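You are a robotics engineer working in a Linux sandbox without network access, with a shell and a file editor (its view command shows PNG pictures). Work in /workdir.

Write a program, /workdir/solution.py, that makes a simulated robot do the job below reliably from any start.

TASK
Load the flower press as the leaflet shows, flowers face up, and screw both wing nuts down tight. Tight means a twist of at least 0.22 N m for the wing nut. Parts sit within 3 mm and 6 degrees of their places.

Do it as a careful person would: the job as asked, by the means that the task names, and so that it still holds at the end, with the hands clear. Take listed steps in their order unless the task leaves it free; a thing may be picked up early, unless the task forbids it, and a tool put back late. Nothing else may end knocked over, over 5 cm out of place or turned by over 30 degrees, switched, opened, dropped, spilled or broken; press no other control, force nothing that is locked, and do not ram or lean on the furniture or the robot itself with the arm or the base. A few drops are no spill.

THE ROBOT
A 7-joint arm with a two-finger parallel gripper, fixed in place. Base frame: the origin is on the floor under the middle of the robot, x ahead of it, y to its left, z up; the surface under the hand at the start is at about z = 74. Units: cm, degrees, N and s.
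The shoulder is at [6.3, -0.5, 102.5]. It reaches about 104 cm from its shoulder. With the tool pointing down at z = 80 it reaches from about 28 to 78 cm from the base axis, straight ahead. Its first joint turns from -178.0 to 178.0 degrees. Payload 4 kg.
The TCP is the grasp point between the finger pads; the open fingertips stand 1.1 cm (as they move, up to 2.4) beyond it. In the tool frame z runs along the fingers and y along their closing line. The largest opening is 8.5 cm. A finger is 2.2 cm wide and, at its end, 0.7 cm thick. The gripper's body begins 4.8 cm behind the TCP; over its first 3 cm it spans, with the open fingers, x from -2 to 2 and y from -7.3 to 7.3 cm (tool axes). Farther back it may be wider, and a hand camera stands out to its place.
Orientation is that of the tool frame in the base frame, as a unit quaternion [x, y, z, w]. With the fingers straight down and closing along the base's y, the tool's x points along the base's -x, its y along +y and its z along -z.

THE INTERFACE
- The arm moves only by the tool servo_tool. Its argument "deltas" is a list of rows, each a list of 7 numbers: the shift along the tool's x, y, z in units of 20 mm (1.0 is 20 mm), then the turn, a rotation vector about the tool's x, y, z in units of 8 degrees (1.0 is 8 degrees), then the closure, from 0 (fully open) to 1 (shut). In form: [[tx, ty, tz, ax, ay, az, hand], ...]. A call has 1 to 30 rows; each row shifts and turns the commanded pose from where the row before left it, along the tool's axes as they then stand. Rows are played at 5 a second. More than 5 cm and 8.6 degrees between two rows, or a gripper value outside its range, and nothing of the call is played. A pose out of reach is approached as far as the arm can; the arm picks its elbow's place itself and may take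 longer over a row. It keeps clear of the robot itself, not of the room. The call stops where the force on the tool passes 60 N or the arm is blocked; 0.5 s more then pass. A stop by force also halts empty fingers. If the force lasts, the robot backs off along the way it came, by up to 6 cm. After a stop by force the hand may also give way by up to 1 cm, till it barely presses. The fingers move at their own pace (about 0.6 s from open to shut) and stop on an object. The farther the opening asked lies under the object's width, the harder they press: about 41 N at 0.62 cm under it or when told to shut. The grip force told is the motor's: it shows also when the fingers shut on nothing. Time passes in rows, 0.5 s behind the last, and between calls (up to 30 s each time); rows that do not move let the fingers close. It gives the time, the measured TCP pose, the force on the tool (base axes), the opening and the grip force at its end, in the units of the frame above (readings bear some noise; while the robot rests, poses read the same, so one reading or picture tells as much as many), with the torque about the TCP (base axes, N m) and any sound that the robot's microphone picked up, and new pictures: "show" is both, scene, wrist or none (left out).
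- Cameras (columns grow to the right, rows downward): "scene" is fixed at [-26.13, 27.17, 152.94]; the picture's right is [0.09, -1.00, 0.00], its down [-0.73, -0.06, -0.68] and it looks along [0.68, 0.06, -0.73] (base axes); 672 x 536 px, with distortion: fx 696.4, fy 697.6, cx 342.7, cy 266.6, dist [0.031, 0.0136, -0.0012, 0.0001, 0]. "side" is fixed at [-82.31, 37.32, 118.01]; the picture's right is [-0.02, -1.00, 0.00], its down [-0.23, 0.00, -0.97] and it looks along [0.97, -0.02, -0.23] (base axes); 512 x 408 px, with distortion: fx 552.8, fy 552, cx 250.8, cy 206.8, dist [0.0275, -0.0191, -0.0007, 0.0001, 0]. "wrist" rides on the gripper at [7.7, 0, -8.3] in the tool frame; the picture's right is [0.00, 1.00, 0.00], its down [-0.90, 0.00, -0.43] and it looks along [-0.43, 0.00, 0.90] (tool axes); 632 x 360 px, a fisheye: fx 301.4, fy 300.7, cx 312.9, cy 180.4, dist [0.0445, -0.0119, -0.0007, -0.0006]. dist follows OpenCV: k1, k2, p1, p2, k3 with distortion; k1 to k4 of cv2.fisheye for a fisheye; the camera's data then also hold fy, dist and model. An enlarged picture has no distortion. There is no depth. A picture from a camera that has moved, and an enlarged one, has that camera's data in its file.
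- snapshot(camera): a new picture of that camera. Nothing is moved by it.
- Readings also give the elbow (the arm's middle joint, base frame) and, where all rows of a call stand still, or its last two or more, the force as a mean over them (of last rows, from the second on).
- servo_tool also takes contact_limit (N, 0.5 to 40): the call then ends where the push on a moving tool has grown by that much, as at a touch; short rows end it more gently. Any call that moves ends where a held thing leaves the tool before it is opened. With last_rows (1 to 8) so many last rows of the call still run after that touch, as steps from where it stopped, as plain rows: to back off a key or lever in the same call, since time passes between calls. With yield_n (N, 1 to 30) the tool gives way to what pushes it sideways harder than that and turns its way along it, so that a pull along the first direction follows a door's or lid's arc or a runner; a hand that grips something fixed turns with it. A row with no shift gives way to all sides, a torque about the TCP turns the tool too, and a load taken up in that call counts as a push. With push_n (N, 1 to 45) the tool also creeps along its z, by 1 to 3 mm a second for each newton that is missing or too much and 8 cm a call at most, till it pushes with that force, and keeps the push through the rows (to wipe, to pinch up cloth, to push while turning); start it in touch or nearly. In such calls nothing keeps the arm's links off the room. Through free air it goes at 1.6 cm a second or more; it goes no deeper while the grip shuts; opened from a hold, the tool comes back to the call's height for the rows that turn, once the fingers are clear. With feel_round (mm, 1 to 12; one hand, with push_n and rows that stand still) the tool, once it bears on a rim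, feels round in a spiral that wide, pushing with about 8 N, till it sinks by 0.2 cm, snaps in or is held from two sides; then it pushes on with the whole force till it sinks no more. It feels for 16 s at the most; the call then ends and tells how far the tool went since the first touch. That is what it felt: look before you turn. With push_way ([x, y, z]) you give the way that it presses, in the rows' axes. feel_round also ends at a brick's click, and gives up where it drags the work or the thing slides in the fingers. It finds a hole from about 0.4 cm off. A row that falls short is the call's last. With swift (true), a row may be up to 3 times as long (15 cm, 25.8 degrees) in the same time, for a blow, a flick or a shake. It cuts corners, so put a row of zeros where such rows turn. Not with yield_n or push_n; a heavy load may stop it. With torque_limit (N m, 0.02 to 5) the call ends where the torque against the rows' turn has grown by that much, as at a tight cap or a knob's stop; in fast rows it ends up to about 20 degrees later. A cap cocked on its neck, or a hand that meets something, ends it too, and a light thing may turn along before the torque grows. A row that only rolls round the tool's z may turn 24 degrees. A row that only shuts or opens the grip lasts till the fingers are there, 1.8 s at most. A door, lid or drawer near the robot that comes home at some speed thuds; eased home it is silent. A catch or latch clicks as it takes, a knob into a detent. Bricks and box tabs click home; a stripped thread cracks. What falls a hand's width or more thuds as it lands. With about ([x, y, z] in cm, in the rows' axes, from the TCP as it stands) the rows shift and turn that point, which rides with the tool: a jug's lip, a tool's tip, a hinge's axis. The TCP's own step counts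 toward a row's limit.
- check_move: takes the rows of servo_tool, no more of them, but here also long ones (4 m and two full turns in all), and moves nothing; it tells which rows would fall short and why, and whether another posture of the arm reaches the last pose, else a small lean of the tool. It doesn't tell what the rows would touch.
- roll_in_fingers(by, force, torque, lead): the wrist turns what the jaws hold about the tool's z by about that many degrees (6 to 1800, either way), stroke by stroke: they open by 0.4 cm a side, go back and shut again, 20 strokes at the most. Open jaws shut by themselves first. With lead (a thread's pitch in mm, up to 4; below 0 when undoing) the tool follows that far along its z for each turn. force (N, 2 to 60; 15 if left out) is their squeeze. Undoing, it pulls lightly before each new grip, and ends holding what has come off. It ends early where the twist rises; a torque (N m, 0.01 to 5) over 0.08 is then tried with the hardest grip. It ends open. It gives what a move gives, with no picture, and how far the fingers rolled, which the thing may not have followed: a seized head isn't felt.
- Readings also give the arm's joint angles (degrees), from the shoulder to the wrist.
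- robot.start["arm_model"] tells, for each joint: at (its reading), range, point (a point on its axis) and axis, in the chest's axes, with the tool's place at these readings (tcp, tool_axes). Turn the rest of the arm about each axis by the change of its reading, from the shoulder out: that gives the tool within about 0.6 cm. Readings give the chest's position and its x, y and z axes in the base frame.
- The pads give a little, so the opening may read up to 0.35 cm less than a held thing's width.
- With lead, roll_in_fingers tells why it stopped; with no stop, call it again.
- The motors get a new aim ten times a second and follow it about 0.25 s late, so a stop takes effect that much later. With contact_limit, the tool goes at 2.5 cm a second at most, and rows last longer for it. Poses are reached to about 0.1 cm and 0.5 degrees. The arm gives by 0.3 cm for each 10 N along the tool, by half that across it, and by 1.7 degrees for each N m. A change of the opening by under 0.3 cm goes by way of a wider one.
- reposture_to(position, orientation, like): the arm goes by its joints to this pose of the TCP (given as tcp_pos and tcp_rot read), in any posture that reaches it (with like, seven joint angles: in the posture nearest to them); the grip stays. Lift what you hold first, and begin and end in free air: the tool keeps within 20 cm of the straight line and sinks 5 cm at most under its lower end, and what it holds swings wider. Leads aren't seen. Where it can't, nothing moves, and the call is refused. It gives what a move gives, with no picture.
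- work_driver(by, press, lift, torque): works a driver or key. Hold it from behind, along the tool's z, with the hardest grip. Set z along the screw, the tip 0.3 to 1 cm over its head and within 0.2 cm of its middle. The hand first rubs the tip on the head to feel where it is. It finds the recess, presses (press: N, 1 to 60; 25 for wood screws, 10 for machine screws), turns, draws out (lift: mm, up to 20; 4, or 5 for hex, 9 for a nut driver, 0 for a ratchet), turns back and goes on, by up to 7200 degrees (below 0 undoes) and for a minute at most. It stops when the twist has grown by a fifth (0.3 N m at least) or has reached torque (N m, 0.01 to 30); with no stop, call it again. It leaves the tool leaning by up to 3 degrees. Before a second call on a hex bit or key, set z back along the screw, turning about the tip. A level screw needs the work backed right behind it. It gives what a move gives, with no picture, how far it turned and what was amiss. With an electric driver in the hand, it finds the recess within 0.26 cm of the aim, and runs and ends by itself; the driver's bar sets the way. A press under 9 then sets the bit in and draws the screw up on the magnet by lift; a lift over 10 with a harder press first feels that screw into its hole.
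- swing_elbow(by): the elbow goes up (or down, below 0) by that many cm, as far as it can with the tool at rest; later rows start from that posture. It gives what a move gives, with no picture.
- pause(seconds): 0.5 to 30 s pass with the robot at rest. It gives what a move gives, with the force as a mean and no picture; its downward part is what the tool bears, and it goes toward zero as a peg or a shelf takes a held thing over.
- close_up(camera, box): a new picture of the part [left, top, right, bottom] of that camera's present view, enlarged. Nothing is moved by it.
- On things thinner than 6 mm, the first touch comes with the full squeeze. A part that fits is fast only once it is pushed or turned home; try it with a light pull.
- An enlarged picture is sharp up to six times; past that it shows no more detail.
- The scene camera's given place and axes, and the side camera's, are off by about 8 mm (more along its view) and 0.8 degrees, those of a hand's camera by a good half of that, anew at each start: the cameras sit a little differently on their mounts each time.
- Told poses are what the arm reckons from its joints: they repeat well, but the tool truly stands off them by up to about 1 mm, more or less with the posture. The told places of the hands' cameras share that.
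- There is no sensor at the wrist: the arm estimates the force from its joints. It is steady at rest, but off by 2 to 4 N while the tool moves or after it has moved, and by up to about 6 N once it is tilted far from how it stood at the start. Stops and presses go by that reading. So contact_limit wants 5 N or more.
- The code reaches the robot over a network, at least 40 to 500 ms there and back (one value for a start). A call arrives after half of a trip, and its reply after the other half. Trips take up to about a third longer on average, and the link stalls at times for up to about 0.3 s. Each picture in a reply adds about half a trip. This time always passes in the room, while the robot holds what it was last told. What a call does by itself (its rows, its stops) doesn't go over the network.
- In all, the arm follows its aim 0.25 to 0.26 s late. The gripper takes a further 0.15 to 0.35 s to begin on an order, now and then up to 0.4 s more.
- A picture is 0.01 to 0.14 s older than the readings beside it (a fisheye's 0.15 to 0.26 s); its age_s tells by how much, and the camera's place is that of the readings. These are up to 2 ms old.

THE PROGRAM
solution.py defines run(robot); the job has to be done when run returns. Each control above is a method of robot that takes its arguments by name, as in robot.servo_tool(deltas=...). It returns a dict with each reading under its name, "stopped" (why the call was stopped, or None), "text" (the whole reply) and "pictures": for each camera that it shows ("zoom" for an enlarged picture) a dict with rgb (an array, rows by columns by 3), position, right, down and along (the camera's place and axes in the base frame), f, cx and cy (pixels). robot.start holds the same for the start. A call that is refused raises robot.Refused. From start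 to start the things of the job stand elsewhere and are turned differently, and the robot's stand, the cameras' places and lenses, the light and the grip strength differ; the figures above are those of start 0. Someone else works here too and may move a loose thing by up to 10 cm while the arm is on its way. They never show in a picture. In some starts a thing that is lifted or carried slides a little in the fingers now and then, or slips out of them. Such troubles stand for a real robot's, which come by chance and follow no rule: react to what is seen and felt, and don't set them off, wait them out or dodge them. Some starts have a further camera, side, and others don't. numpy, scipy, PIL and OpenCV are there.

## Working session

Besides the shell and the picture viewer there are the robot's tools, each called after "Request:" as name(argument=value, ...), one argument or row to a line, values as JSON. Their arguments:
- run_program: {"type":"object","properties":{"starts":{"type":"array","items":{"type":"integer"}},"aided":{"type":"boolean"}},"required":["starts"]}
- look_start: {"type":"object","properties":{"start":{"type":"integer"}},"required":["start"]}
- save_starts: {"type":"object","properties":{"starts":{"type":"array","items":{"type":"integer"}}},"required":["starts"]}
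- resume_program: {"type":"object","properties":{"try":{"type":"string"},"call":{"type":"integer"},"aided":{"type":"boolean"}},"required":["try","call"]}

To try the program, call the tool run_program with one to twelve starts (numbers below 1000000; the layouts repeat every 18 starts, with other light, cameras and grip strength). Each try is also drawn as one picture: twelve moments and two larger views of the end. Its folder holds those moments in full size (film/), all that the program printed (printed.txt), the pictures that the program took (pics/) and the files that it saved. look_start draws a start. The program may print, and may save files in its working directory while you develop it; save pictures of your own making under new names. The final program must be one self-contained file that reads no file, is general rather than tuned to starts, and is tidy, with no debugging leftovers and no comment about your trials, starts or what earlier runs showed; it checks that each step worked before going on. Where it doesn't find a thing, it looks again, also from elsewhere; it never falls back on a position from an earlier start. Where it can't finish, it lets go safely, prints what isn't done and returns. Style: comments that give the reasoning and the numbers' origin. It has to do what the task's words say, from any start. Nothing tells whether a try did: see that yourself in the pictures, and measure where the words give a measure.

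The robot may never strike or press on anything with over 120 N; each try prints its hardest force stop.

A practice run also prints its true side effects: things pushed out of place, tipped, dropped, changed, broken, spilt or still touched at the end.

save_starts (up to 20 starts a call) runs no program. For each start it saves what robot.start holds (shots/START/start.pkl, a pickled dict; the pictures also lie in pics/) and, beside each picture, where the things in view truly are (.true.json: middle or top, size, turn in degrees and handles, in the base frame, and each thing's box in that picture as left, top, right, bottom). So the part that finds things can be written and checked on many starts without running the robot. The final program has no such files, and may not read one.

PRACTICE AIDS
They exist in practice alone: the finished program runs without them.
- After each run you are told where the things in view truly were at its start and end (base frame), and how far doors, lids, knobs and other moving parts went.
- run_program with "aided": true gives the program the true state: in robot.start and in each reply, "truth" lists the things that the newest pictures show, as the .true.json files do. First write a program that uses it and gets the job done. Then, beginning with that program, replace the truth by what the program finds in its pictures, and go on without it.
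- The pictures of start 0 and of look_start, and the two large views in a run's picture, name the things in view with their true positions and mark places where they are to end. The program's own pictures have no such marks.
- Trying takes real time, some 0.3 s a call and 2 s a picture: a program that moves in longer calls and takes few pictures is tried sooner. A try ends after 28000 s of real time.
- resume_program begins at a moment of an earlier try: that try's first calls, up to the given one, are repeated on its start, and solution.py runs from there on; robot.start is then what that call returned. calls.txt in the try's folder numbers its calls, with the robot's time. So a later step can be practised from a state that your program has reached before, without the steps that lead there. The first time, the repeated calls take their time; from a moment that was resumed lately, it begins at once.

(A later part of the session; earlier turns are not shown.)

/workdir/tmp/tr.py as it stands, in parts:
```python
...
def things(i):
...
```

View /workdir/tmp/a.png

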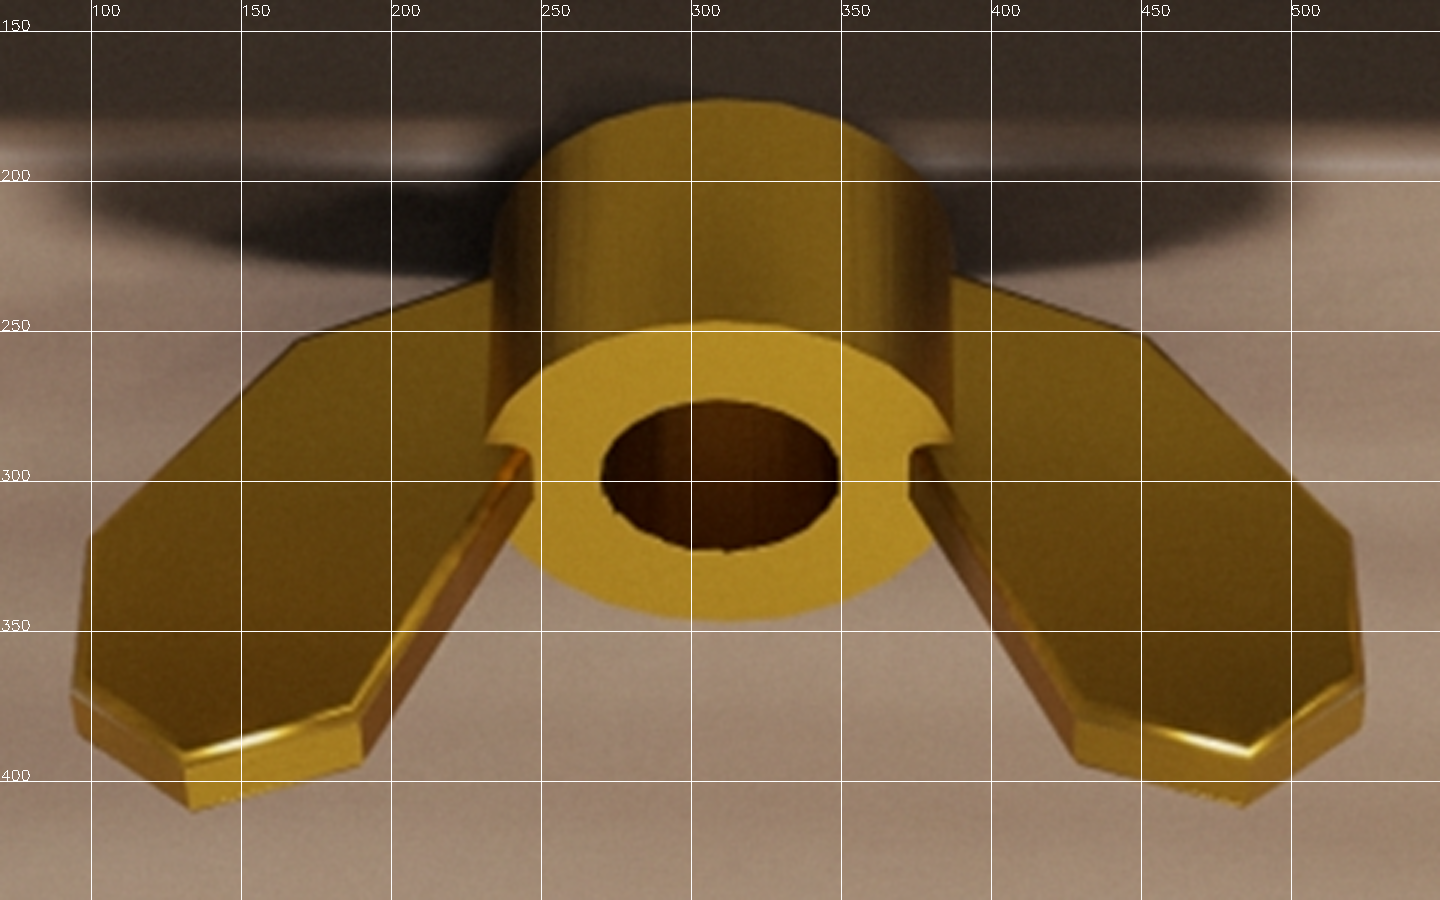

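```bash
cd /workdir; mkdir -p src; cat > src/a_geometry.py <<'E'
import itertools

import cv2
import numpy as np
from scipy.optimize import least_squares
from scipy.spatial.transform import Rotation

EX, EY, EZ = np.eye(3)


# ---------------------------------------------------------------- poses (4 x 4 matrices, cm and degrees)

def pose(rotation=np.eye(3), place=(0, 0, 0)):
    matrix = np.eye(4)
    matrix[:3, :3], matrix[:3, 3] = rotation, place
    return matrix


def shift(x=0.0, y=0.0, z=0.0):
    return pose(place=(x, y, z))


def turn(axis, degrees):
    return pose(Rotation.from_rotvec(np.radians(degrees) * np.asarray(axis, float)).as_matrix())


def inverse(matrix):
    return np.linalg.inv(matrix)


def apply(matrix, points):
    return np.asarray(points, float) @ matrix[:3, :3].T + matrix[:3, 3]


def unit(vectors):
    return vectors / np.maximum(np.linalg.norm(vectors, axis=-1, keepdims=True), 1e-9)


def wrap(degrees, period=360):
    return (degrees + period / 2) % period - period / 2


def heading(vector):
    return np.degrees(np.arctan2(vector[1], vector[0]))


def angle_between(a, b):
    return np.degrees(np.arccos(np.clip(unit(a) @ unit(b), -1, 1)))


def tilt_of(matrix):
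    return angle_between(matrix[:3, 2], EZ)


def distance(a, b):
    return np.linalg.norm(a[:3, 3] - b[:3, 3])


def level(place, degrees=0.0):
    """An upright frame at the place, its x along the given heading."""
    return shift(*place) @ turn(EZ, degrees)


def pointing_down(place, degrees):
    """The tool with its fingers straight down and its x (the camera's side) along the given heading."""
    return level(place, degrees) @ turn(EX, 180)


def least_turn(a, b):
    """The smallest turn that takes the direction a to the direction b."""
    return turn(unit(np.cross(a, b)), angle_between(a, b))


# ---------------------------------------------------------------- shapes made of convex prisms

def circle(radius, centre=(0, 0), corners=36):
    angles = np.arange(corners) * 2 * np.pi / corners
    return np.column_stack([np.cos(angles), np.sin(angles)]) * radius + centre


def rectangle(x0, x1, y0, y1):
    return np.array([[x0, y0], [x1, y0], [x1, y1], [x0, y1]], float)


def raised(outline, z):
    return np.column_stack([outline, np.full(len(outline), z)])


class Prism:
    """A convex outline (anticlockwise) drawn out from z = low to z = high, then set at a pose."""

    def __init__(self, outline, low, high, at=np.eye(4)):
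        outline = np.asarray(outline, float)
        side = np.roll(outline, -1, axis=0) - outline
        normals = np.vstack([raised(unit(side[:, ::-1] * [1, -1]), 0), -EZ, EZ])
        self.low, self.high = apply(at, raised(outline, low)), apply(at, raised(outline, high))
        self.corners = np.vstack([self.low, self.high])
        self.normals = normals @ at[:3, :3].T
        self.offsets = (self.corners @ self.normals.T).max(axis=0)

    def edges(self):
        """Each edge as its two ends and the normals of the two faces that meet there."""
        count = len(self.low)
        for i in range(count):
            j = (i + 1) % count
            yield self.low[i], self.low[j], self.normals[i], self.normals[-2]
            yield self.high[i], self.high[j], self.normals[i], self.normals[-1]
            yield self.low[j], self.high[j], self.normals[i], self.normals[j]

    def clearance(self, points):
        """How far each point is outside (below 0: inside), by the plane that it is farthest beyond."""
        return (points @ self.normals.T - self.offsets).max(axis=-1)

    def crossing(self, points, eye):
        """Where the lines from the points (0) to the eye (1) enter and leave; they miss if enter > leave."""
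        rate = (eye - points) @ self.normals.T
        at = (self.offsets - points @ self.normals.T) / np.where(np.abs(rate) < 1e-9, 1e-9, rate)
        return np.where(rate < 0, at, -np.inf).max(axis=1), np.where(rate >= 0, at, np.inf).min(axis=1)

    def hides(self, points, eye):
        enter, leave = self.crossing(points, eye)
        return (enter < leave) & (leave > 1e-3) & (enter < 1)


def box(x0, x1, y0, y1, z0, z1, at=np.eye(4)):
    return Prism(rectangle(x0, x1, y0, y1), z0, z1, at)


class Shape:
    """What a part looks like: its solids, the rims on its flat faces, and points along all their edges.

    A rim is (centre x, z, radius, +1 or -1 for the way its face looks). cue, if given, turns a picture into
    a map that is high on the part. use(points) picks the solids' edges that show reliably.
    """

    def __init__(self, solids, rims, spacing, cue=None, use=None):
        self.solids, self.cue = solids, cue
        samples = []
        for index, solid in enumerate(solids):
            for a, b, first, second in solid.edges():
                count = max(1, round(np.linalg.norm(b - a) / spacing))
                for point in a + np.outer((np.arange(count) + 0.5) / count, b - a):
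                    if use is None or use(point):
                        samples.append([*point, *unit(b - a), *first, *second, index])
        for x, z, radius, way in rims:
            for c, s in circle(1, corners=24):
                samples.append([x + radius * c, radius * s, z, -s, c, 0, *way * EZ, *way * EZ, 0])
        samples = np.array(samples)
        self.points, self.tangents, self.first, self.second = np.split(samples[:, :12], 4, axis=1)
        self.owner = samples[:, 12]
        # The facets of a round wall meet at 10 degrees and make no line; a rim has the same face twice.
        meet = (self.first * self.second).sum(axis=1)
        self.sharp = (meet < 0.5) | (meet > 0.9999)
        self.corners = np.vstack([solid.corners for solid in solids])
        self.middle = (self.corners.min(axis=0) + self.corners.max(axis=0)) / 2
        self.radius = np.linalg.norm(self.corners - self.middle, axis=1).max()

    def seen_from(self, eye):
        """The indices of the edge points in sight, and which of them stand against the background."""
        sight = eye - self.points
        first, second = (sight * self.first).sum(axis=1) > 0, (sight * self.second).sum(axis=1) > 0
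        index = np.flatnonzero((first != second) | (first & second & self.sharp))
        outline, shown = (first != second)[index], np.ones(len(index), bool)
        for number, solid in enumerate(self.solids):
            enter, leave = solid.crossing(self.points[index], eye)
            crossed = (enter < leave) & (self.owner[index] != number)
            shown &= ~(crossed & (leave > 0))
            outline &= ~crossed
        return index[shown], outline[shown]
E
cat > dev/geo1.py <<'E'
import pickle,sys
exec(open('/workdir/src/a_geometry.py').read())
np.set_printoptions(precision=3,suppress=True,linewidth=150)
L=pickle.load(open('/workdir/runs/003_start0/log.pkl','rb'))
a=np.radians(-45); BF=turn(EZ,-45)@shift(7.5,58,0)
M=pose(Rotation.from_rotvec(np.radians([-0.276,0.079,-0.497])).as_matrix(),[0.038,-0.026,-0.362])
def cam(k):
    p=L[k][1]['pictures']['zoom']
    return inverse(BF)@pose(np.column_stack([p['right'],p['down'],p['along']]),p['position'])@M,p
def ray(k,uv):
    T,p=cam(k); return T[:3,3],T[:3,:3]@[(uv[0]-p['cx'])/p['f'],(uv[1]-p['cy'])/p['f'],1]
def proj(k,X):
    T,p=cam(k); q=apply(inverse(T),X); return q[...,:2]/q[...,2:]*p['f']+[p['cx'],p['cy']]
def tri(obs):
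    A=0;b=0
    for k,uv in obs:
        c,d=ray(k,uv); d=unit(d); P=np.eye(3)-np.outer(d,d); A=A+P; b=b+P@c
    return np.linalg.solve(A,b)
def plane(k,uv,ax,val):
    c,d=ray(k,uv); return c+d*(val-c[ax])/d[ax]
if __name__=='__main__':
    print([(k,t) for k,(t,r) in enumerate(L)])
    s=632/400
    hub=tri([(21,(309.5,297.5)),(20,(199.5*s,(625-400)*s)),(19,(197*s,(589-400)*s))]); print('hub top',hub)
    for uv in [(233,232),(169,253),(98,320),(93,370),(131,392),(188,376),(247,290)]:
        print(uv,plane(21,uv,1,hub[1]-.12)-[hub[0],hub[1],75.2])
    for uv in [(232,297),(387,297),(269,297),(349,297)]: print(plane(21,uv,2,hub[2])-hub)
    print(plane(21,(310,173),1,hub[1]-.65))
    st=tri([(14,(185*s,236*s)),(15,(188.5*s,235*s)),(16,(189*s,246*s)),(17,(200*s,244*s))]); print('stud',st)
    for uv in [(169,235),(208,235),(160,235),(218,235)]: print(plane(15,np.array(uv)*s,2,st[2])-st)
    s2=632/380
    for name,o in [('base corner',[(10,(146.5,825-760)),(11,(689-380,915-760))]),('base corner2',[(10,(236,825-760)),(11,(678-380,985-760))]),('fence',[(10,(136,865-760)),(11,(653-380,899-760))]),('endfence',[(10,(165,808-760)),(11,(696-380,927-760))])]:
        print(name,tri([(k,np.array(uv)*s2) for k,uv in o]))
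    print('leaflet foot',plane(0,np.array([182,293])*s2,2,75.2),plane(5,np.array([198,675-380])*s2,2,75.2),plane(3,np.array([1255-1140,268])*s2,2,75.2))
    print('board',plane(0,np.array([316,48])*s2,2,75.2),plane(5,np.array([67,430-380])*s2,2,75.2))
    print('pins',plane(0,np.array([24,102])*s2,2,75.5),plane(0,np.array([76,165])*s2,2,75.5),plane(5,np.array([358,484-380])*s2,2,75.5))
    print('table edge',plane(0,np.array([200,15])*s2,2,74))
E
python3 dev/geo1.py
```

```text
[(0, 'cal'), (1, 'cal'), (2, 'cal'), (3, 'cal'), (4, 'cal'), (5, 'cal'), (6, 'cal'), (7, 'cal'), (8, 'cal'), (9, 'cal'), (10, 'base'), (11, 'base'), (12, 'base'), (13, 'stud'), (14, 'stud'), (15, 'stud'), (16, 'stud'), (17, 'stud'), (18, 'nut'), (19, 'nut'), (20, 'nut'), (21, 'nut'), (22, 'nut'), (23, 'nut'), (24, 'washer'), (25, 'washer'), (26, 'washer'), (27, 'buffer'), (28, 'buffer'), (29, 'fing'), (30, 'fing'), (31, 'fing'), (32, 'fing'), (33, 'fing')]
hub top [  7.335 -21.084  75.956]
(233, 232) [ 0.654 -0.12   0.137]
(169, 253) [ 1.184 -0.12   0.376]
(98, 320) [ 1.718 -0.12   1.098]
(93, 370) [ 1.714 -0.12   1.604]
(131, 392) [ 1.396 -0.12   1.816]
(188, 376) [ 0.955 -0.12   1.656]
(247, 290) [ 0.514 -0.12   0.771]
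[ 0.642 -0.008  0.   ]
[-0.648 -0.024  0.   ]
[ 0.334 -0.012  0.   ]
[-0.332 -0.02   0.   ]
[  7.336 -21.734  75.137]
stud [-5.89  -0.081 81.846]
[ 0.209 -0.009  0.   ]
[-0.187 -0.013  0.   ]
[ 0.3   -0.008  0.   ]
[-0.289 -0.014  0.   ]
base corner [-7.455 -2.566 76.49 ]
base corner2 [-7.505  2.373 76.74 ]
fence [-5.225 -3.406 75.871]
endfence [-8.321 -1.566 75.878]
leaflet foot [-21.254  12.329  75.2  ] [21.094 12.459 75.2  ] [-21.016  12.303  75.2  ]
board [-34.795 -21.537  75.2  ] [ 34.775 -21.337  75.2  ]
pins [ -4.583 -16.574  75.5  ] [-8.614 -9.65  75.5  ] [  4.564 -16.695  75.5  ]
table edge [-23.365 -24.359  74.   ]
```

```bash
cd /workdir
cat > src/b_models.py <<'E'


# ---------------------------------------------------------------- the kit, as measured in close-ups
# Each part's frame is in the middle of its underside, with z up through its hole or holes.

STUD_X = 5.9            # the studs, and the holes of all plates, are this far from the middle
STUD_TOP = 5.2          # over the upper face of the press base
BASE_THICK = 1.5
HUB_RADIUS, HUB_HEIGHT, WING_SPAN = 0.65, 0.8, 3.44
RING_RADIUS = 0.95      # buffers and washers alike
WING = [(0.5, 0.07), (1.19, 0.38), (1.72, 1.1), (1.72, 1.6), (1.4, 1.82), (0.95, 1.66), (0.5, 0.77)]
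THICKNESS = {"felt pad": 0.4, "yellow card": 0.3, "blue card": 0.3, "pink card": 0.3, "lid": 1.0,
             "buffer": 0.8, "washer": 0.2}


def plate_shape(thickness):
    rims = [(x, z, 0.375, way) for x in (-STUD_X, STUD_X) for z, way in ((0, -1), (thickness, 1))]
    return Shape([box(-7.5, 7.5, -2.5, 2.5, 0, thickness)], rims, 0.4)


def ring_shape(thickness, use=None):
    return Shape([Prism(circle(RING_RADIUS), 0, thickness)], [(0, 0, 0.33, -1), (0, thickness, 0.33, 1)],
                 0.15, use=use)


SHAPES = {name: plate_shape(THICKNESS[name]) for name in ("felt pad", "yellow card", "blue card", "pink card", "lid")}
SHAPES["buffer"] = ring_shape(THICKNESS["buffer"])
SHAPES["washer"] = ring_shape(THICKNESS["washer"], use=lambda p: p[2] > 0.19)  # its wall mirrors the wood
SHAPES["wing nut"] = Shape(
    [Prism(circle(HUB_RADIUS), 0, HUB_HEIGHT)]
    + [Prism(WING, -0.135, 0.135, turn(EZ, a) @ turn(EX, 90)) for a in (0, 180)],
    [(0, 0, 0.33, -1), (0, HUB_HEIGHT, 0.33, 1)], 0.11)

# One stud, its frame in its flat tip: M6 with a chamfer. The upper 1 cm shows however full the press is.
STUD = Shape([Prism(circle(0.295), -1.0, -0.12)], [(0, 0, 0.2, 1)], 0.06, use=lambda p: p[2] > -0.99)


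# ---------------------------------------------------------------- the hand, in the tool frame

OPEN = 8.5
# The hand camera as the robot tells it; the true mount is found at each start.
TOLD_MOUNT = shift(7.69, 0, -8.3) @ turn(EY, -25.45) @ turn(EZ, 90)


def fingertip(gap):
    """How far the fingertips stand beyond the TCP: they swing on 5.7 cm links (checked by touching the board)."""
    return np.sqrt(5.715 ** 2 - (gap / 2 - 0.6) ** 2) - 3.295


def pads(gap):
    tip = fingertip(gap)
    return [box(-1.1, 1.1, gap / 2, gap / 2 + 0.75, tip - 3.75, tip, turn(EZ, a)) for a in (0, 180)]


def hand_solids(gap, at=np.eye(4)):
    """The pads, the fingers behind them, their links, the body, the camera and the wrist."""
    tip, inner = fingertip(gap), gap / 2
    solids = []
    for side in (at, at @ turn(EZ, 180)):
        across = side @ turn(EZ, 90) @ turn(EX, 90)  # outlines are in the tool's y and z
        solids.append(box(-1.1, 1.1, inner, inner + 0.75, tip - 3.75, tip, side))
        solids.append(Prism([(inner + 0.2, tip - 4.5), (inner + 2.3, tip - 4.5), (inner + 1.4, tip - 1.2),
                             (inner + 0.75, tip - 0.9), (inner + 0.2, tip - 0.9)], -0.8, 0.8, across))
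        solids.append(Prism([(0.8, -8), (7.3, -9), (7.3, -7), (inner + 2.6, tip - 3.8), (inner + 0.3, tip - 3.8)],
                            -1.95, 1.95, across))
    solids.append(box(-2, 2, -3, 3, -7.8, -4.8, at))
    solids.append(Prism(circle(3.9, corners=12), -15, -7.3, at))
    solids.append(Prism(circle(5, corners=12), -31, -15, at))
    return solids
E
cat > src/c_vision.py <<'E'


# ---------------------------------------------------------------- pictures, and shapes fitted to their edges

def sample(image, pixels):
    """The image's values at pixel places that are given as rows by columns by 2."""
    pixels = pixels.astype(np.float32)
    return cv2.remap(image, pixels[..., 0], pixels[..., 1], cv2.INTER_LINEAR, borderMode=cv2.BORDER_REPLICATE)


class View:
    """A picture without distortion, the pose of its camera, and the solids that may stand in front of things."""

    def __init__(self, picture, camera, tool=None, screens=()):
        self.rgb = picture["rgb"].astype(np.float32)
        self.f, self.centre = picture["f"], np.array([picture["cx"], picture["cy"]])
        self.camera, self.tool, self.screens = camera, tool, list(screens)
        self.size = np.array(self.rgb.shape[1::-1])
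        self.contrasts = {}

    @property
    def eye(self):
        return self.camera[:3, 3]

    def project(self, points):
        local = (points - self.eye) @ self.camera[:3, :3]
        return local[..., :2] / np.maximum(local[..., 2:], 0.1) * self.f + self.centre

    def ray(self, pixel):
        return self.camera[:3, :3] @ np.append((np.asarray(pixel) - self.centre) / self.f, 1)

    def on_level(self, pixel, z):
        ray = self.ray(pixel)
        return self.eye + ray * (z - self.eye[2]) / ray[2]

    def pixels_per_cm(self, point):
        return self.f / max((point - self.eye) @ self.camera[:3, 2], 1)

    def shows(self, points):
        pixels = self.project(points)
        shown = ((pixels > 4) & (pixels < self.size - 5)).all(axis=-1)
        for screen in self.screens:
            shown &= ~screen.hides(points, self.eye)
        return shown

    def contrast(self, blur):
        """Log brightness and two log colour ratios. Colour counts for more, as shadows hardly change it."""
        if blur not in self.contrasts:
            r, g, b = np.moveaxis(np.log(cv2.GaussianBlur(self.rgb, (0, 0), blur) + 25), 2, 0)
            self.contrasts[blur] = np.dstack([(r + g + b) / 3, 2.5 * (r - g), 2.5 * (g - b)])
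        return self.contrasts[blur]

    def edge_points(self, shape, at):
        """The shape's edge points that this view shows, and the normals of those edges in the picture."""
        index, _ = shape.seen_from(apply(inverse(at), self.eye))
        index = index[self.shows(apply(at, shape.points[index]))]
        points = shape.points[index]
        along = self.project(apply(at, points + 0.01 * shape.tangents[index])) - self.project(apply(at, points))
        return points, unit(along[:, ::-1] * [1, -1])


def nudged(shape, steps):
    """Poses for rows of (x, y, z in cm, turns about x, y, z in degrees), about the shape's middle."""
    steps = np.atleast_2d(steps)
    poses = np.tile(np.eye(4), (len(steps), 1, 1))
    poses[:, :3, :3] = Rotation.from_rotvec(np.radians(steps[:, 3:])).as_matrix()
    poses[:, :3, 3] = shape.middle + steps[:, :3] - poses[:, :3, :3] @ shape.middle
    return poses


def moved(poses, points):
    return np.einsum("kij,nj->kni", poses[:, :3, :3], points) + poses[:, None, :3, 3]


def search(shape, at, view, spans, step):
    """The pose within +-spans (as in nudged) whose edges lie best on the picture's, tried every step cm."""
    points, normals = view.edge_points(shape, at)
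    if len(points) < 12:
        return at
    strides = [step] * 3 + [np.degrees(step / shape.radius)] * 3
    axes = [np.arange(-int(span / stride), int(span / stride) + 1) * stride for span, stride in zip(spans, strides)]
    poses = at @ nudged(shape, np.array(list(itertools.product(*axes))))
    blur = round(max(1.0, 0.4 * step * view.pixels_per_cm(at[:3, 3])), 1)
    image, scores = view.contrast(blur), []
    for some in np.array_split(poses, len(poses) // 2000 + 1):
        pixels = view.project(moved(some, points))
        change = sample(image, pixels + 1.2 * blur * normals) - sample(image, pixels - 1.2 * blur * normals)
        scores.append(np.tanh(np.linalg.norm(change, axis=2) / 0.4).mean(axis=1))
    return poses[np.argmax(np.concatenate(scores))]


def edge_offsets(view, pixels, normals, reach):
    """For each pixel, how far along its normal the likeliest edge within reach lies, and how plain that is."""
    steps = np.arange(-np.ceil(reach) - 3, np.ceil(reach) + 3.1, 0.5)
    lines = pixels[:, None] + steps[:, None] * normals[:, None]
    along = (normals[:, ::-1] * [1, -1])[:, None]

    def slope(image):
        profile = sum(sample(image, lines + aside * along) for aside in (-1.5, 0, 1.5)) / 3
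        return np.linalg.norm(profile[:, 4:] - profile[:, :-4], axis=2)

    strength, plain, steps = slope(view.contrast(0.8)), slope(view.rgb), steps[2:-2]
    peaks = (strength >= np.roll(strength, 1, axis=1)) & (strength >= np.roll(strength, -1, axis=1))
    merit = peaks * np.sqrt(strength) * np.exp(-0.7 * (steps / reach) ** 2) * (np.abs(steps) <= reach)
    best = merit.argmax(axis=1)
    # The logarithm pulls an edge toward its dark side, so its exact place is taken from the plain values.
    weights = plain ** 3 * (np.abs(steps - steps[best][:, None]) <= 1.5) + 1e-9
    rows = np.arange(len(best))
    return (weights * steps).sum(axis=1) / weights.sum(axis=1), strength[rows, best] * (merit[rows, best] > 0)


def fit(shape, at, views, reach, spread):
    """Draws the shape onto the views' edges from up to reach cm off; spread says how free it is (as in nudged).

    Returns the pose and the share of the shape's edges in sight that were met within about a pixel.
    """
    spread = np.asarray(spread, float)
    probes = nudged(shape, np.vstack([np.zeros(6), np.diag(spread) * 1e-3]))
    total, share = np.zeros(6), 0.0
    for stage in (1, 0.7, 0.5, 0.35, 0.25, 0.15, 0, 0):
        slopes, offsets, weights, limits = [], [], [], []
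        for view in views:
            points, normals = view.edge_points(shape, at)
            if len(points):
                pixels = view.project(moved(at @ probes, points))
                limit = max(3.0, stage * reach * view.pixels_per_cm(at[:3, 3]))
                offset, strength = edge_offsets(view, pixels[0], normals, limit)
                slopes.append(((pixels[1:] - pixels[0]) * normals).sum(axis=2).T * 1e3)
                offsets.append(offset)
                weights.append(np.clip((strength - 0.03) / 0.12, 0, 1))  # grain alone gives about 0.03
                limits.append(np.full(len(points), limit))
        if sum(map(len, offsets)) < 12:
            return at, 0.0
        slopes, offsets, weights, limits = map(np.concatenate, (slopes, offsets, weights, limits))
        step = np.zeros(6)
        for _ in range(5):
            weighted = slopes.T * weights / (1 + ((offsets - slopes @ step) / (0.3 * limits)) ** 2) ** 2
            step = np.linalg.solve(weighted @ slopes + 4 * np.eye(6), weighted @ offsets - 4 * total)
        total += step
        at = at @ nudged(shape, step * spread)[0]
        share = np.mean((np.abs(offsets - slopes @ step) < 1.5) & (weights > 0.25))
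    return at, share
E
cat > dev/vis.py <<'E'
def draw(view,items,crop=None):
    im=np.ascontiguousarray(view.rgb[:,:,::-1].clip(0,255).astype(np.uint8))
    for shape,at,col in items:
        pts,_=view.edge_points(shape,at)
        for u in view.project(apply(at,pts)): cv2.circle(im,tuple((u*8).round().astype(int).tolist()),8,col,-1,cv2.LINE_AA,3)
    return im
def wire(im,view,solids,col=(0,255,0)):
    for s in solids:
        for a,b,_,_ in s.edges():
            P=np.array([a,b])
            if (((P-view.eye)@view.camera[:3,2])<.5).any(): continue
            p=view.project(P).clip(-5000,5000).round().astype(int); cv2.line(im,tuple(p[0].tolist()),tuple(p[1].tolist()),col,1)
    return im
def sheet(ims,name,cols=4,w=480):
    ims=[cv2.resize(i,(w,int(w*i.shape[0]/i.shape[1])),interpolation=cv2.INTER_AREA) for i in ims]
    h=max(i.shape[0] for i in ims); ims=[np.pad(i,((0,h-i.shape[0]),(0,0),(0,0))) for i in ims]
    ims+=[ims[0]*0]*(-len(ims)%cols)
    cv2.imwrite(name,np.vstack([np.hstack(ims[k:k+cols]) for k in range(0,len(ims),cols)]))
def show(T): return f'{T[:3,3].round(3)} yaw {heading(T[:3,0]):.2f} tilt {tilt_of(T):.2f}'
E
cat > dev/geo2.py <<'E'
import time
__name__='x'
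exec(open('/workdir/dev/geo1.py').read())
for f in ['src/b_models.py','src/c_vision.py','dev/vis.py']: exec(open('/workdir/'+f).read())
def V(k):
    T,p=cam(k); tool=T@inverse(M)@inverse(TOLD_MOUNT)
    return View(p,T,tool,hand_solids(L[k][1]['state']['finger_gap'],tool))
ims=[]
for name,sh,g,ks in [('nut',SHAPES['wing nut'],level((7.25,-21,75.2),3),range(18,24)),('washer',SHAPES['washer'],level((2.8,-9.5,76.1)),range(24,27)),('buffer',SHAPES['buffer'],level((11,-7.3,75.2)),range(27,29)),('stud',STUD,level((-5.9,0,81.9)),range(13,18))]:
    vs=[V(k) for k in ks]; t=time.time()
    g=search(sh,g,vs[1],[.4,.4,0,0,0,0],.05)
    sp=[1,1,1,10,10,10*(name=='nut')] if name!='stud' else [1,1,1,0,0,0]
    T,q=fit(sh,g,vs,.1,sp); print(name,show(T),q,time.time()-t)
    for v in vs:
        T1,q=fit(sh,T,[v],.1,sp); print('   ',(T1[:3,3]-T[:3,3]),round(tilt_of(T1),2),round(q,2),'range err',round(np.linalg.norm(T1[:3,3]-v.eye)-np.linalg.norm(T[:3,3]-v.eye),3))
    ims+=[draw(v,[(sh,T,(0,255,0))]) for v in vs[:2]]
for k in (29,30,31,33):
    v=V(k); ims.append(wire(draw(v,[]),v,v.screens))
sheet(ims,'tmp/a.png')
E
python3 dev/geo2.py
```

```text
nut [  7.33  -21.084  75.166] yaw 1.02 tilt 0.50 0.5566914498141264 0.1604146957397461
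    [-0.115  0.012  0.226] 0.27 0.83 range err -0.253
    [ 0.014  0.055 -0.023] 1.05 0.63 range err 0.046
    [ 0.01  -0.021  0.284] 0.44 0.87 range err -0.284
    [-0.006 -0.012  0.01 ] 0.38 0.65 range err -0.015
    [0.114 0.012 0.239] 0.62 0.87 range err -0.264
    [ 0.062 -0.083  0.203] 1.41 0.74 range err -0.227
washer [ 2.806 -9.58  76.055] yaw -0.00 tilt 0.33 0.7777777777777778 0.03900885581970215
    [-0.009 -0.053  0.092] 0.11 1.0 range err -0.106
    [ 0.011 -0.011  0.049] 0.34 0.93 range err -0.05
    [-0.001 -0.078  0.036] 0.08 1.0 range err -0.086
buffer [10.992 -7.392 75.175] yaw -0.00 tilt 0.17 0.6575342465753424 0.030214786529541016
    [ 0.    -0.017  0.028] 0.12 1.0 range err -0.032
    [0.031 0.01  0.041] 0.58 1.0 range err -0.04
stud [-5.888 -0.089 81.859] yaw 0.00 tilt 0.00 0.5 0.07486772537231445
    [ 0.183 -0.093  0.184] 0.0 0.88 range err -0.276
    [-0.003 -0.084  0.124] 0.0 0.77 range err -0.15
    [ 0.004 -0.042  0.246] 0.0 0.92 range err -0.249
    [-0.013  0.008 -0.001] 0.0 0.8 range err 0.008
    [-0.132  0.026  0.229] 0.0 0.78 range err -0.263
```

View /workdir/tmp/a.png

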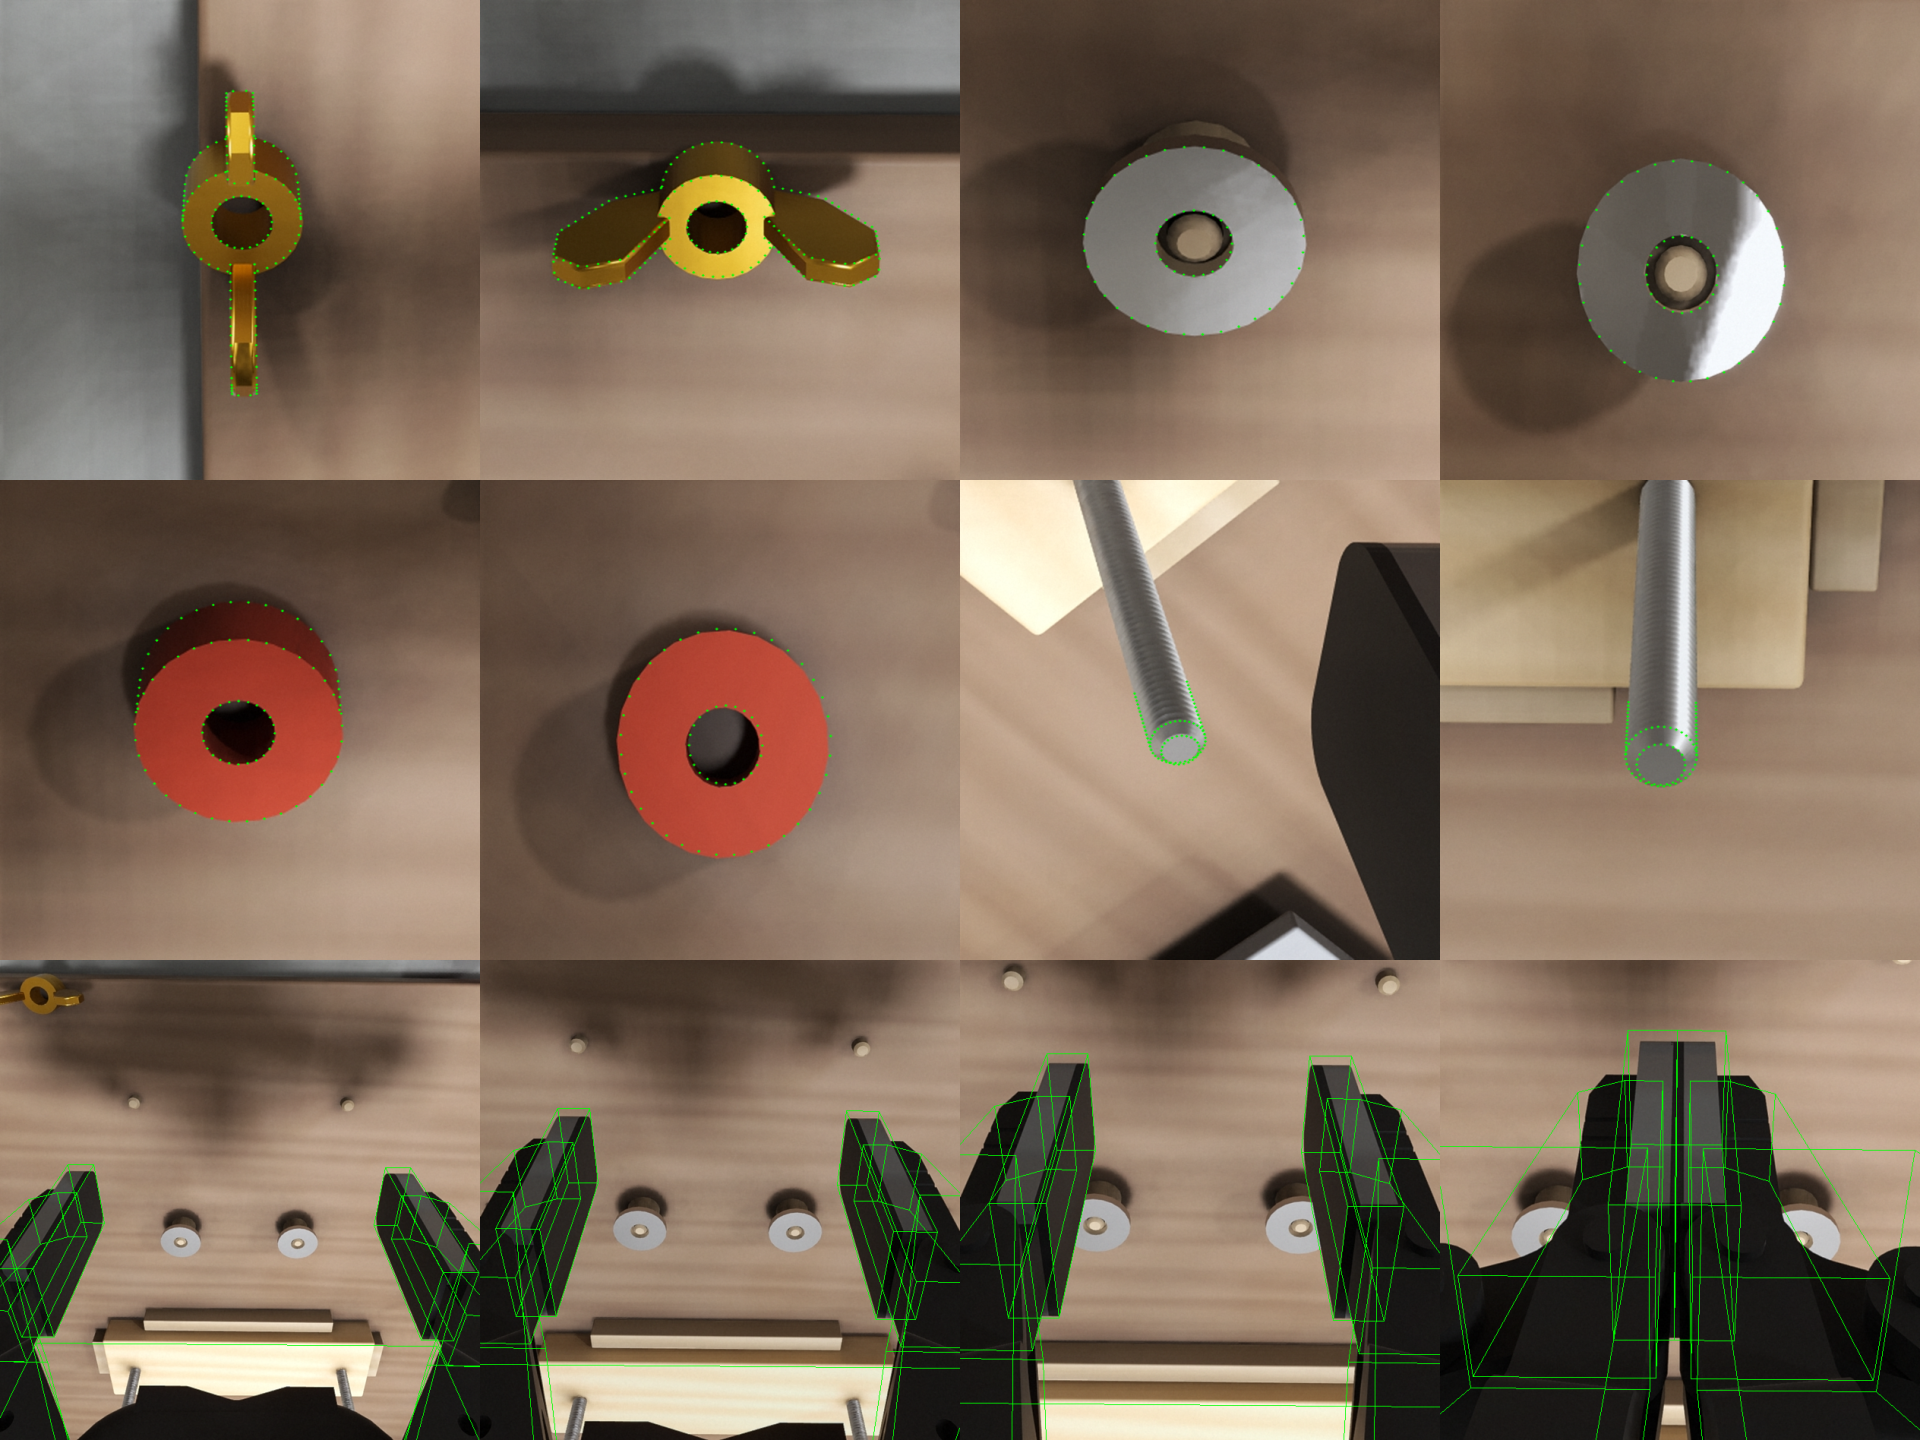

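```bash
cd /workdir; cat > dev/geo3.py <<'E'
src=open('/workdir/dev/geo2.py').read(); exec(src[:src.index('ims=[]')])
def dims(make,x0,ats,views,free_view=0.01,it=6,reach=5):
    x=np.array(x0,float); n=len(x); y=np.zeros((len(views),3)); g=np.zeros(6)
    for _ in range(it):
        data=[]; sh=make(x,None)
        for v,at,yy in zip(views,ats,y):
            T=shift(*yy)@at@nudged(sh,g)[0]
            idx,_=sh.seen_from(apply(inverse(T),v.eye)); idx=idx[v.shows(apply(T,sh.points[idx]))]
            P,N=v.edge_points(sh,T); px=v.project(apply(T,P)); o,s=edge_offsets(v,px,N,reach)
            k=s>.08; data.append((idx[k],N[k],(px+o[:,None]*N)[k]))
        D=[]
        for i in range(n):
            s2=make(x+1e-4*np.eye(n)[i],None); assert len(s2.points)==len(sh.points); D.append((s2.points-sh.points)/1e-4)
        D=np.array(D)
        def res(z):
            P=sh.points+np.tensordot(z[:n],D,1); r=[]
            for v,at,yy,(idx,N,t) in zip(views,ats,z[n+6:].reshape(-1,3),data):
                r.append(((v.project(apply(shift(*yy)@at@nudged(sh,z[n:n+6])[0],P[idx]))-t)*N).sum(1))
            return np.concatenate(r+[z[n+6:]/free_view*2,z[:n]*5,z[n:n+6]*gp])
        s=least_squares(res,np.r_[np.zeros(n),g,y.ravel()],loss='cauchy',f_scale=.7)
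        x+=s.x[:n]; g=s.x[n:n+6]; y=s.x[n+6:].reshape(-1,3)
    print(x,g,np.median(abs(s.fun)))
    return x
if 1:
  gp=np.array([.1,.1,.1,.1,.1,.1])
  def nut(x,_):
    w=[(0.5,x[5]),*x[7:17].reshape(-1,2),(0.5,x[6])]
    return Shape([Prism(circle(x[0]),0,x[1])]+[Prism(w,-x[2],x[2],turn(EZ,a)@turn(EX,90)) for a in (0,180)],[(0,0,x[3],-1),(0,x[1],x[3],1)],.1103)
  vs=[V(k) for k in range(18,24)]
  dims(nut,[.65,.8,.145,.33,0,.07,.77,*np.ravel(WING[1:6])],[level((7.33,-21.084,75.166),1)]*6,vs)
  def ring(x,_): return Shape([Prism(circle(x[0]),0,x[1])],[(0,x[1],x[2],1)],.153)
  dims(ring,[.95,.8,.33],[level((10.992,-7.392,75.175))]*2,[V(27),V(28)])
  def ring(x,_): return Shape([Prism(circle(x[0]),0,.2)],[(0,.2,x[1],1)],.153,use=lambda p:p[2]>.19)
  dims(ring,[.95,.33],[level((2.806,-9.58,76.055))]*3,[V(24),V(25),V(26)])
  def stud(x,_): return Shape([Prism(circle(x[0]),-1,-x[1])],[(0,0,x[2],1)],.061,use=lambda p:p[2]>-.99)
  dims(stud,[.3,.12,.2],[level((-5.888,-0.089,81.859))]*5,[V(k) for k in range(13,18)])
  gp=np.array([1e3]*6)
  for k in range(29,33):
    v=V(k); v.screens=[]; gap=L[k][1]['state']['finger_gap']
    # rear inner edge and front tip edge
    def pad(x,_):
        sh=Shape([box(-x[0],1.1,gap/2+x[1],gap/2+.65,fingertip(gap)-3.75,fingertip(gap)-x[2],turn(EZ,0)),box(-x[0],1.1,-gap/2-.65,-gap/2-x[1],fingertip(gap)-3.75,fingertip(gap)-x[2])],[],.1013,use=lambda p:(p[0]<-1 and abs(p[1])<gap/2+.04 and -3<p[2]-fingertip(gap)<-.7) or (p[0]>1.09 and p[2]>fingertip(gap)-.3 and gap/2+.1<abs(p[1])<gap/2+.55))
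        return sh
    sh=pad([1.1,0,.2],0)
    T,q=fit(sh,v.tool,[v],.15,[1,1,1,0,0,0]); print(gap,(inverse(v.tool)@T)[:3,3],q)
E
python3 dev/geo3.py
```

```text
[0.663 0.806 0.135 0.33  0.    0.124 0.702 1.19  0.419 1.708 1.118 1.723 1.587 1.391 1.834 0.964 1.683] [-0.    -0.002  0.022  0.026  0.042 -0.012] 0.3364644673464413
[0.955 0.807 0.331] [ 0.001  0.023 -0.047  0.023  0.185  2.156] 0.22323953725500423
[0.954 0.331] [-0.002 -0.008  0.002  0.119  0.041 -0.001] 0.20802738243026486
[0.301 0.113 0.199] [ 0.009 -0.003  0.004  0.067 -0.049  5.095] 0.20777205900556264
8.51 [ 0.044  0.012 -0.166] 1.0
6.0 [ 0.061  0.012 -0.204] 1.0
4.01 [ 0.053  0.012 -0.191] 1.0
1.99 [ 0.164  0.012 -0.365] 1.0
```

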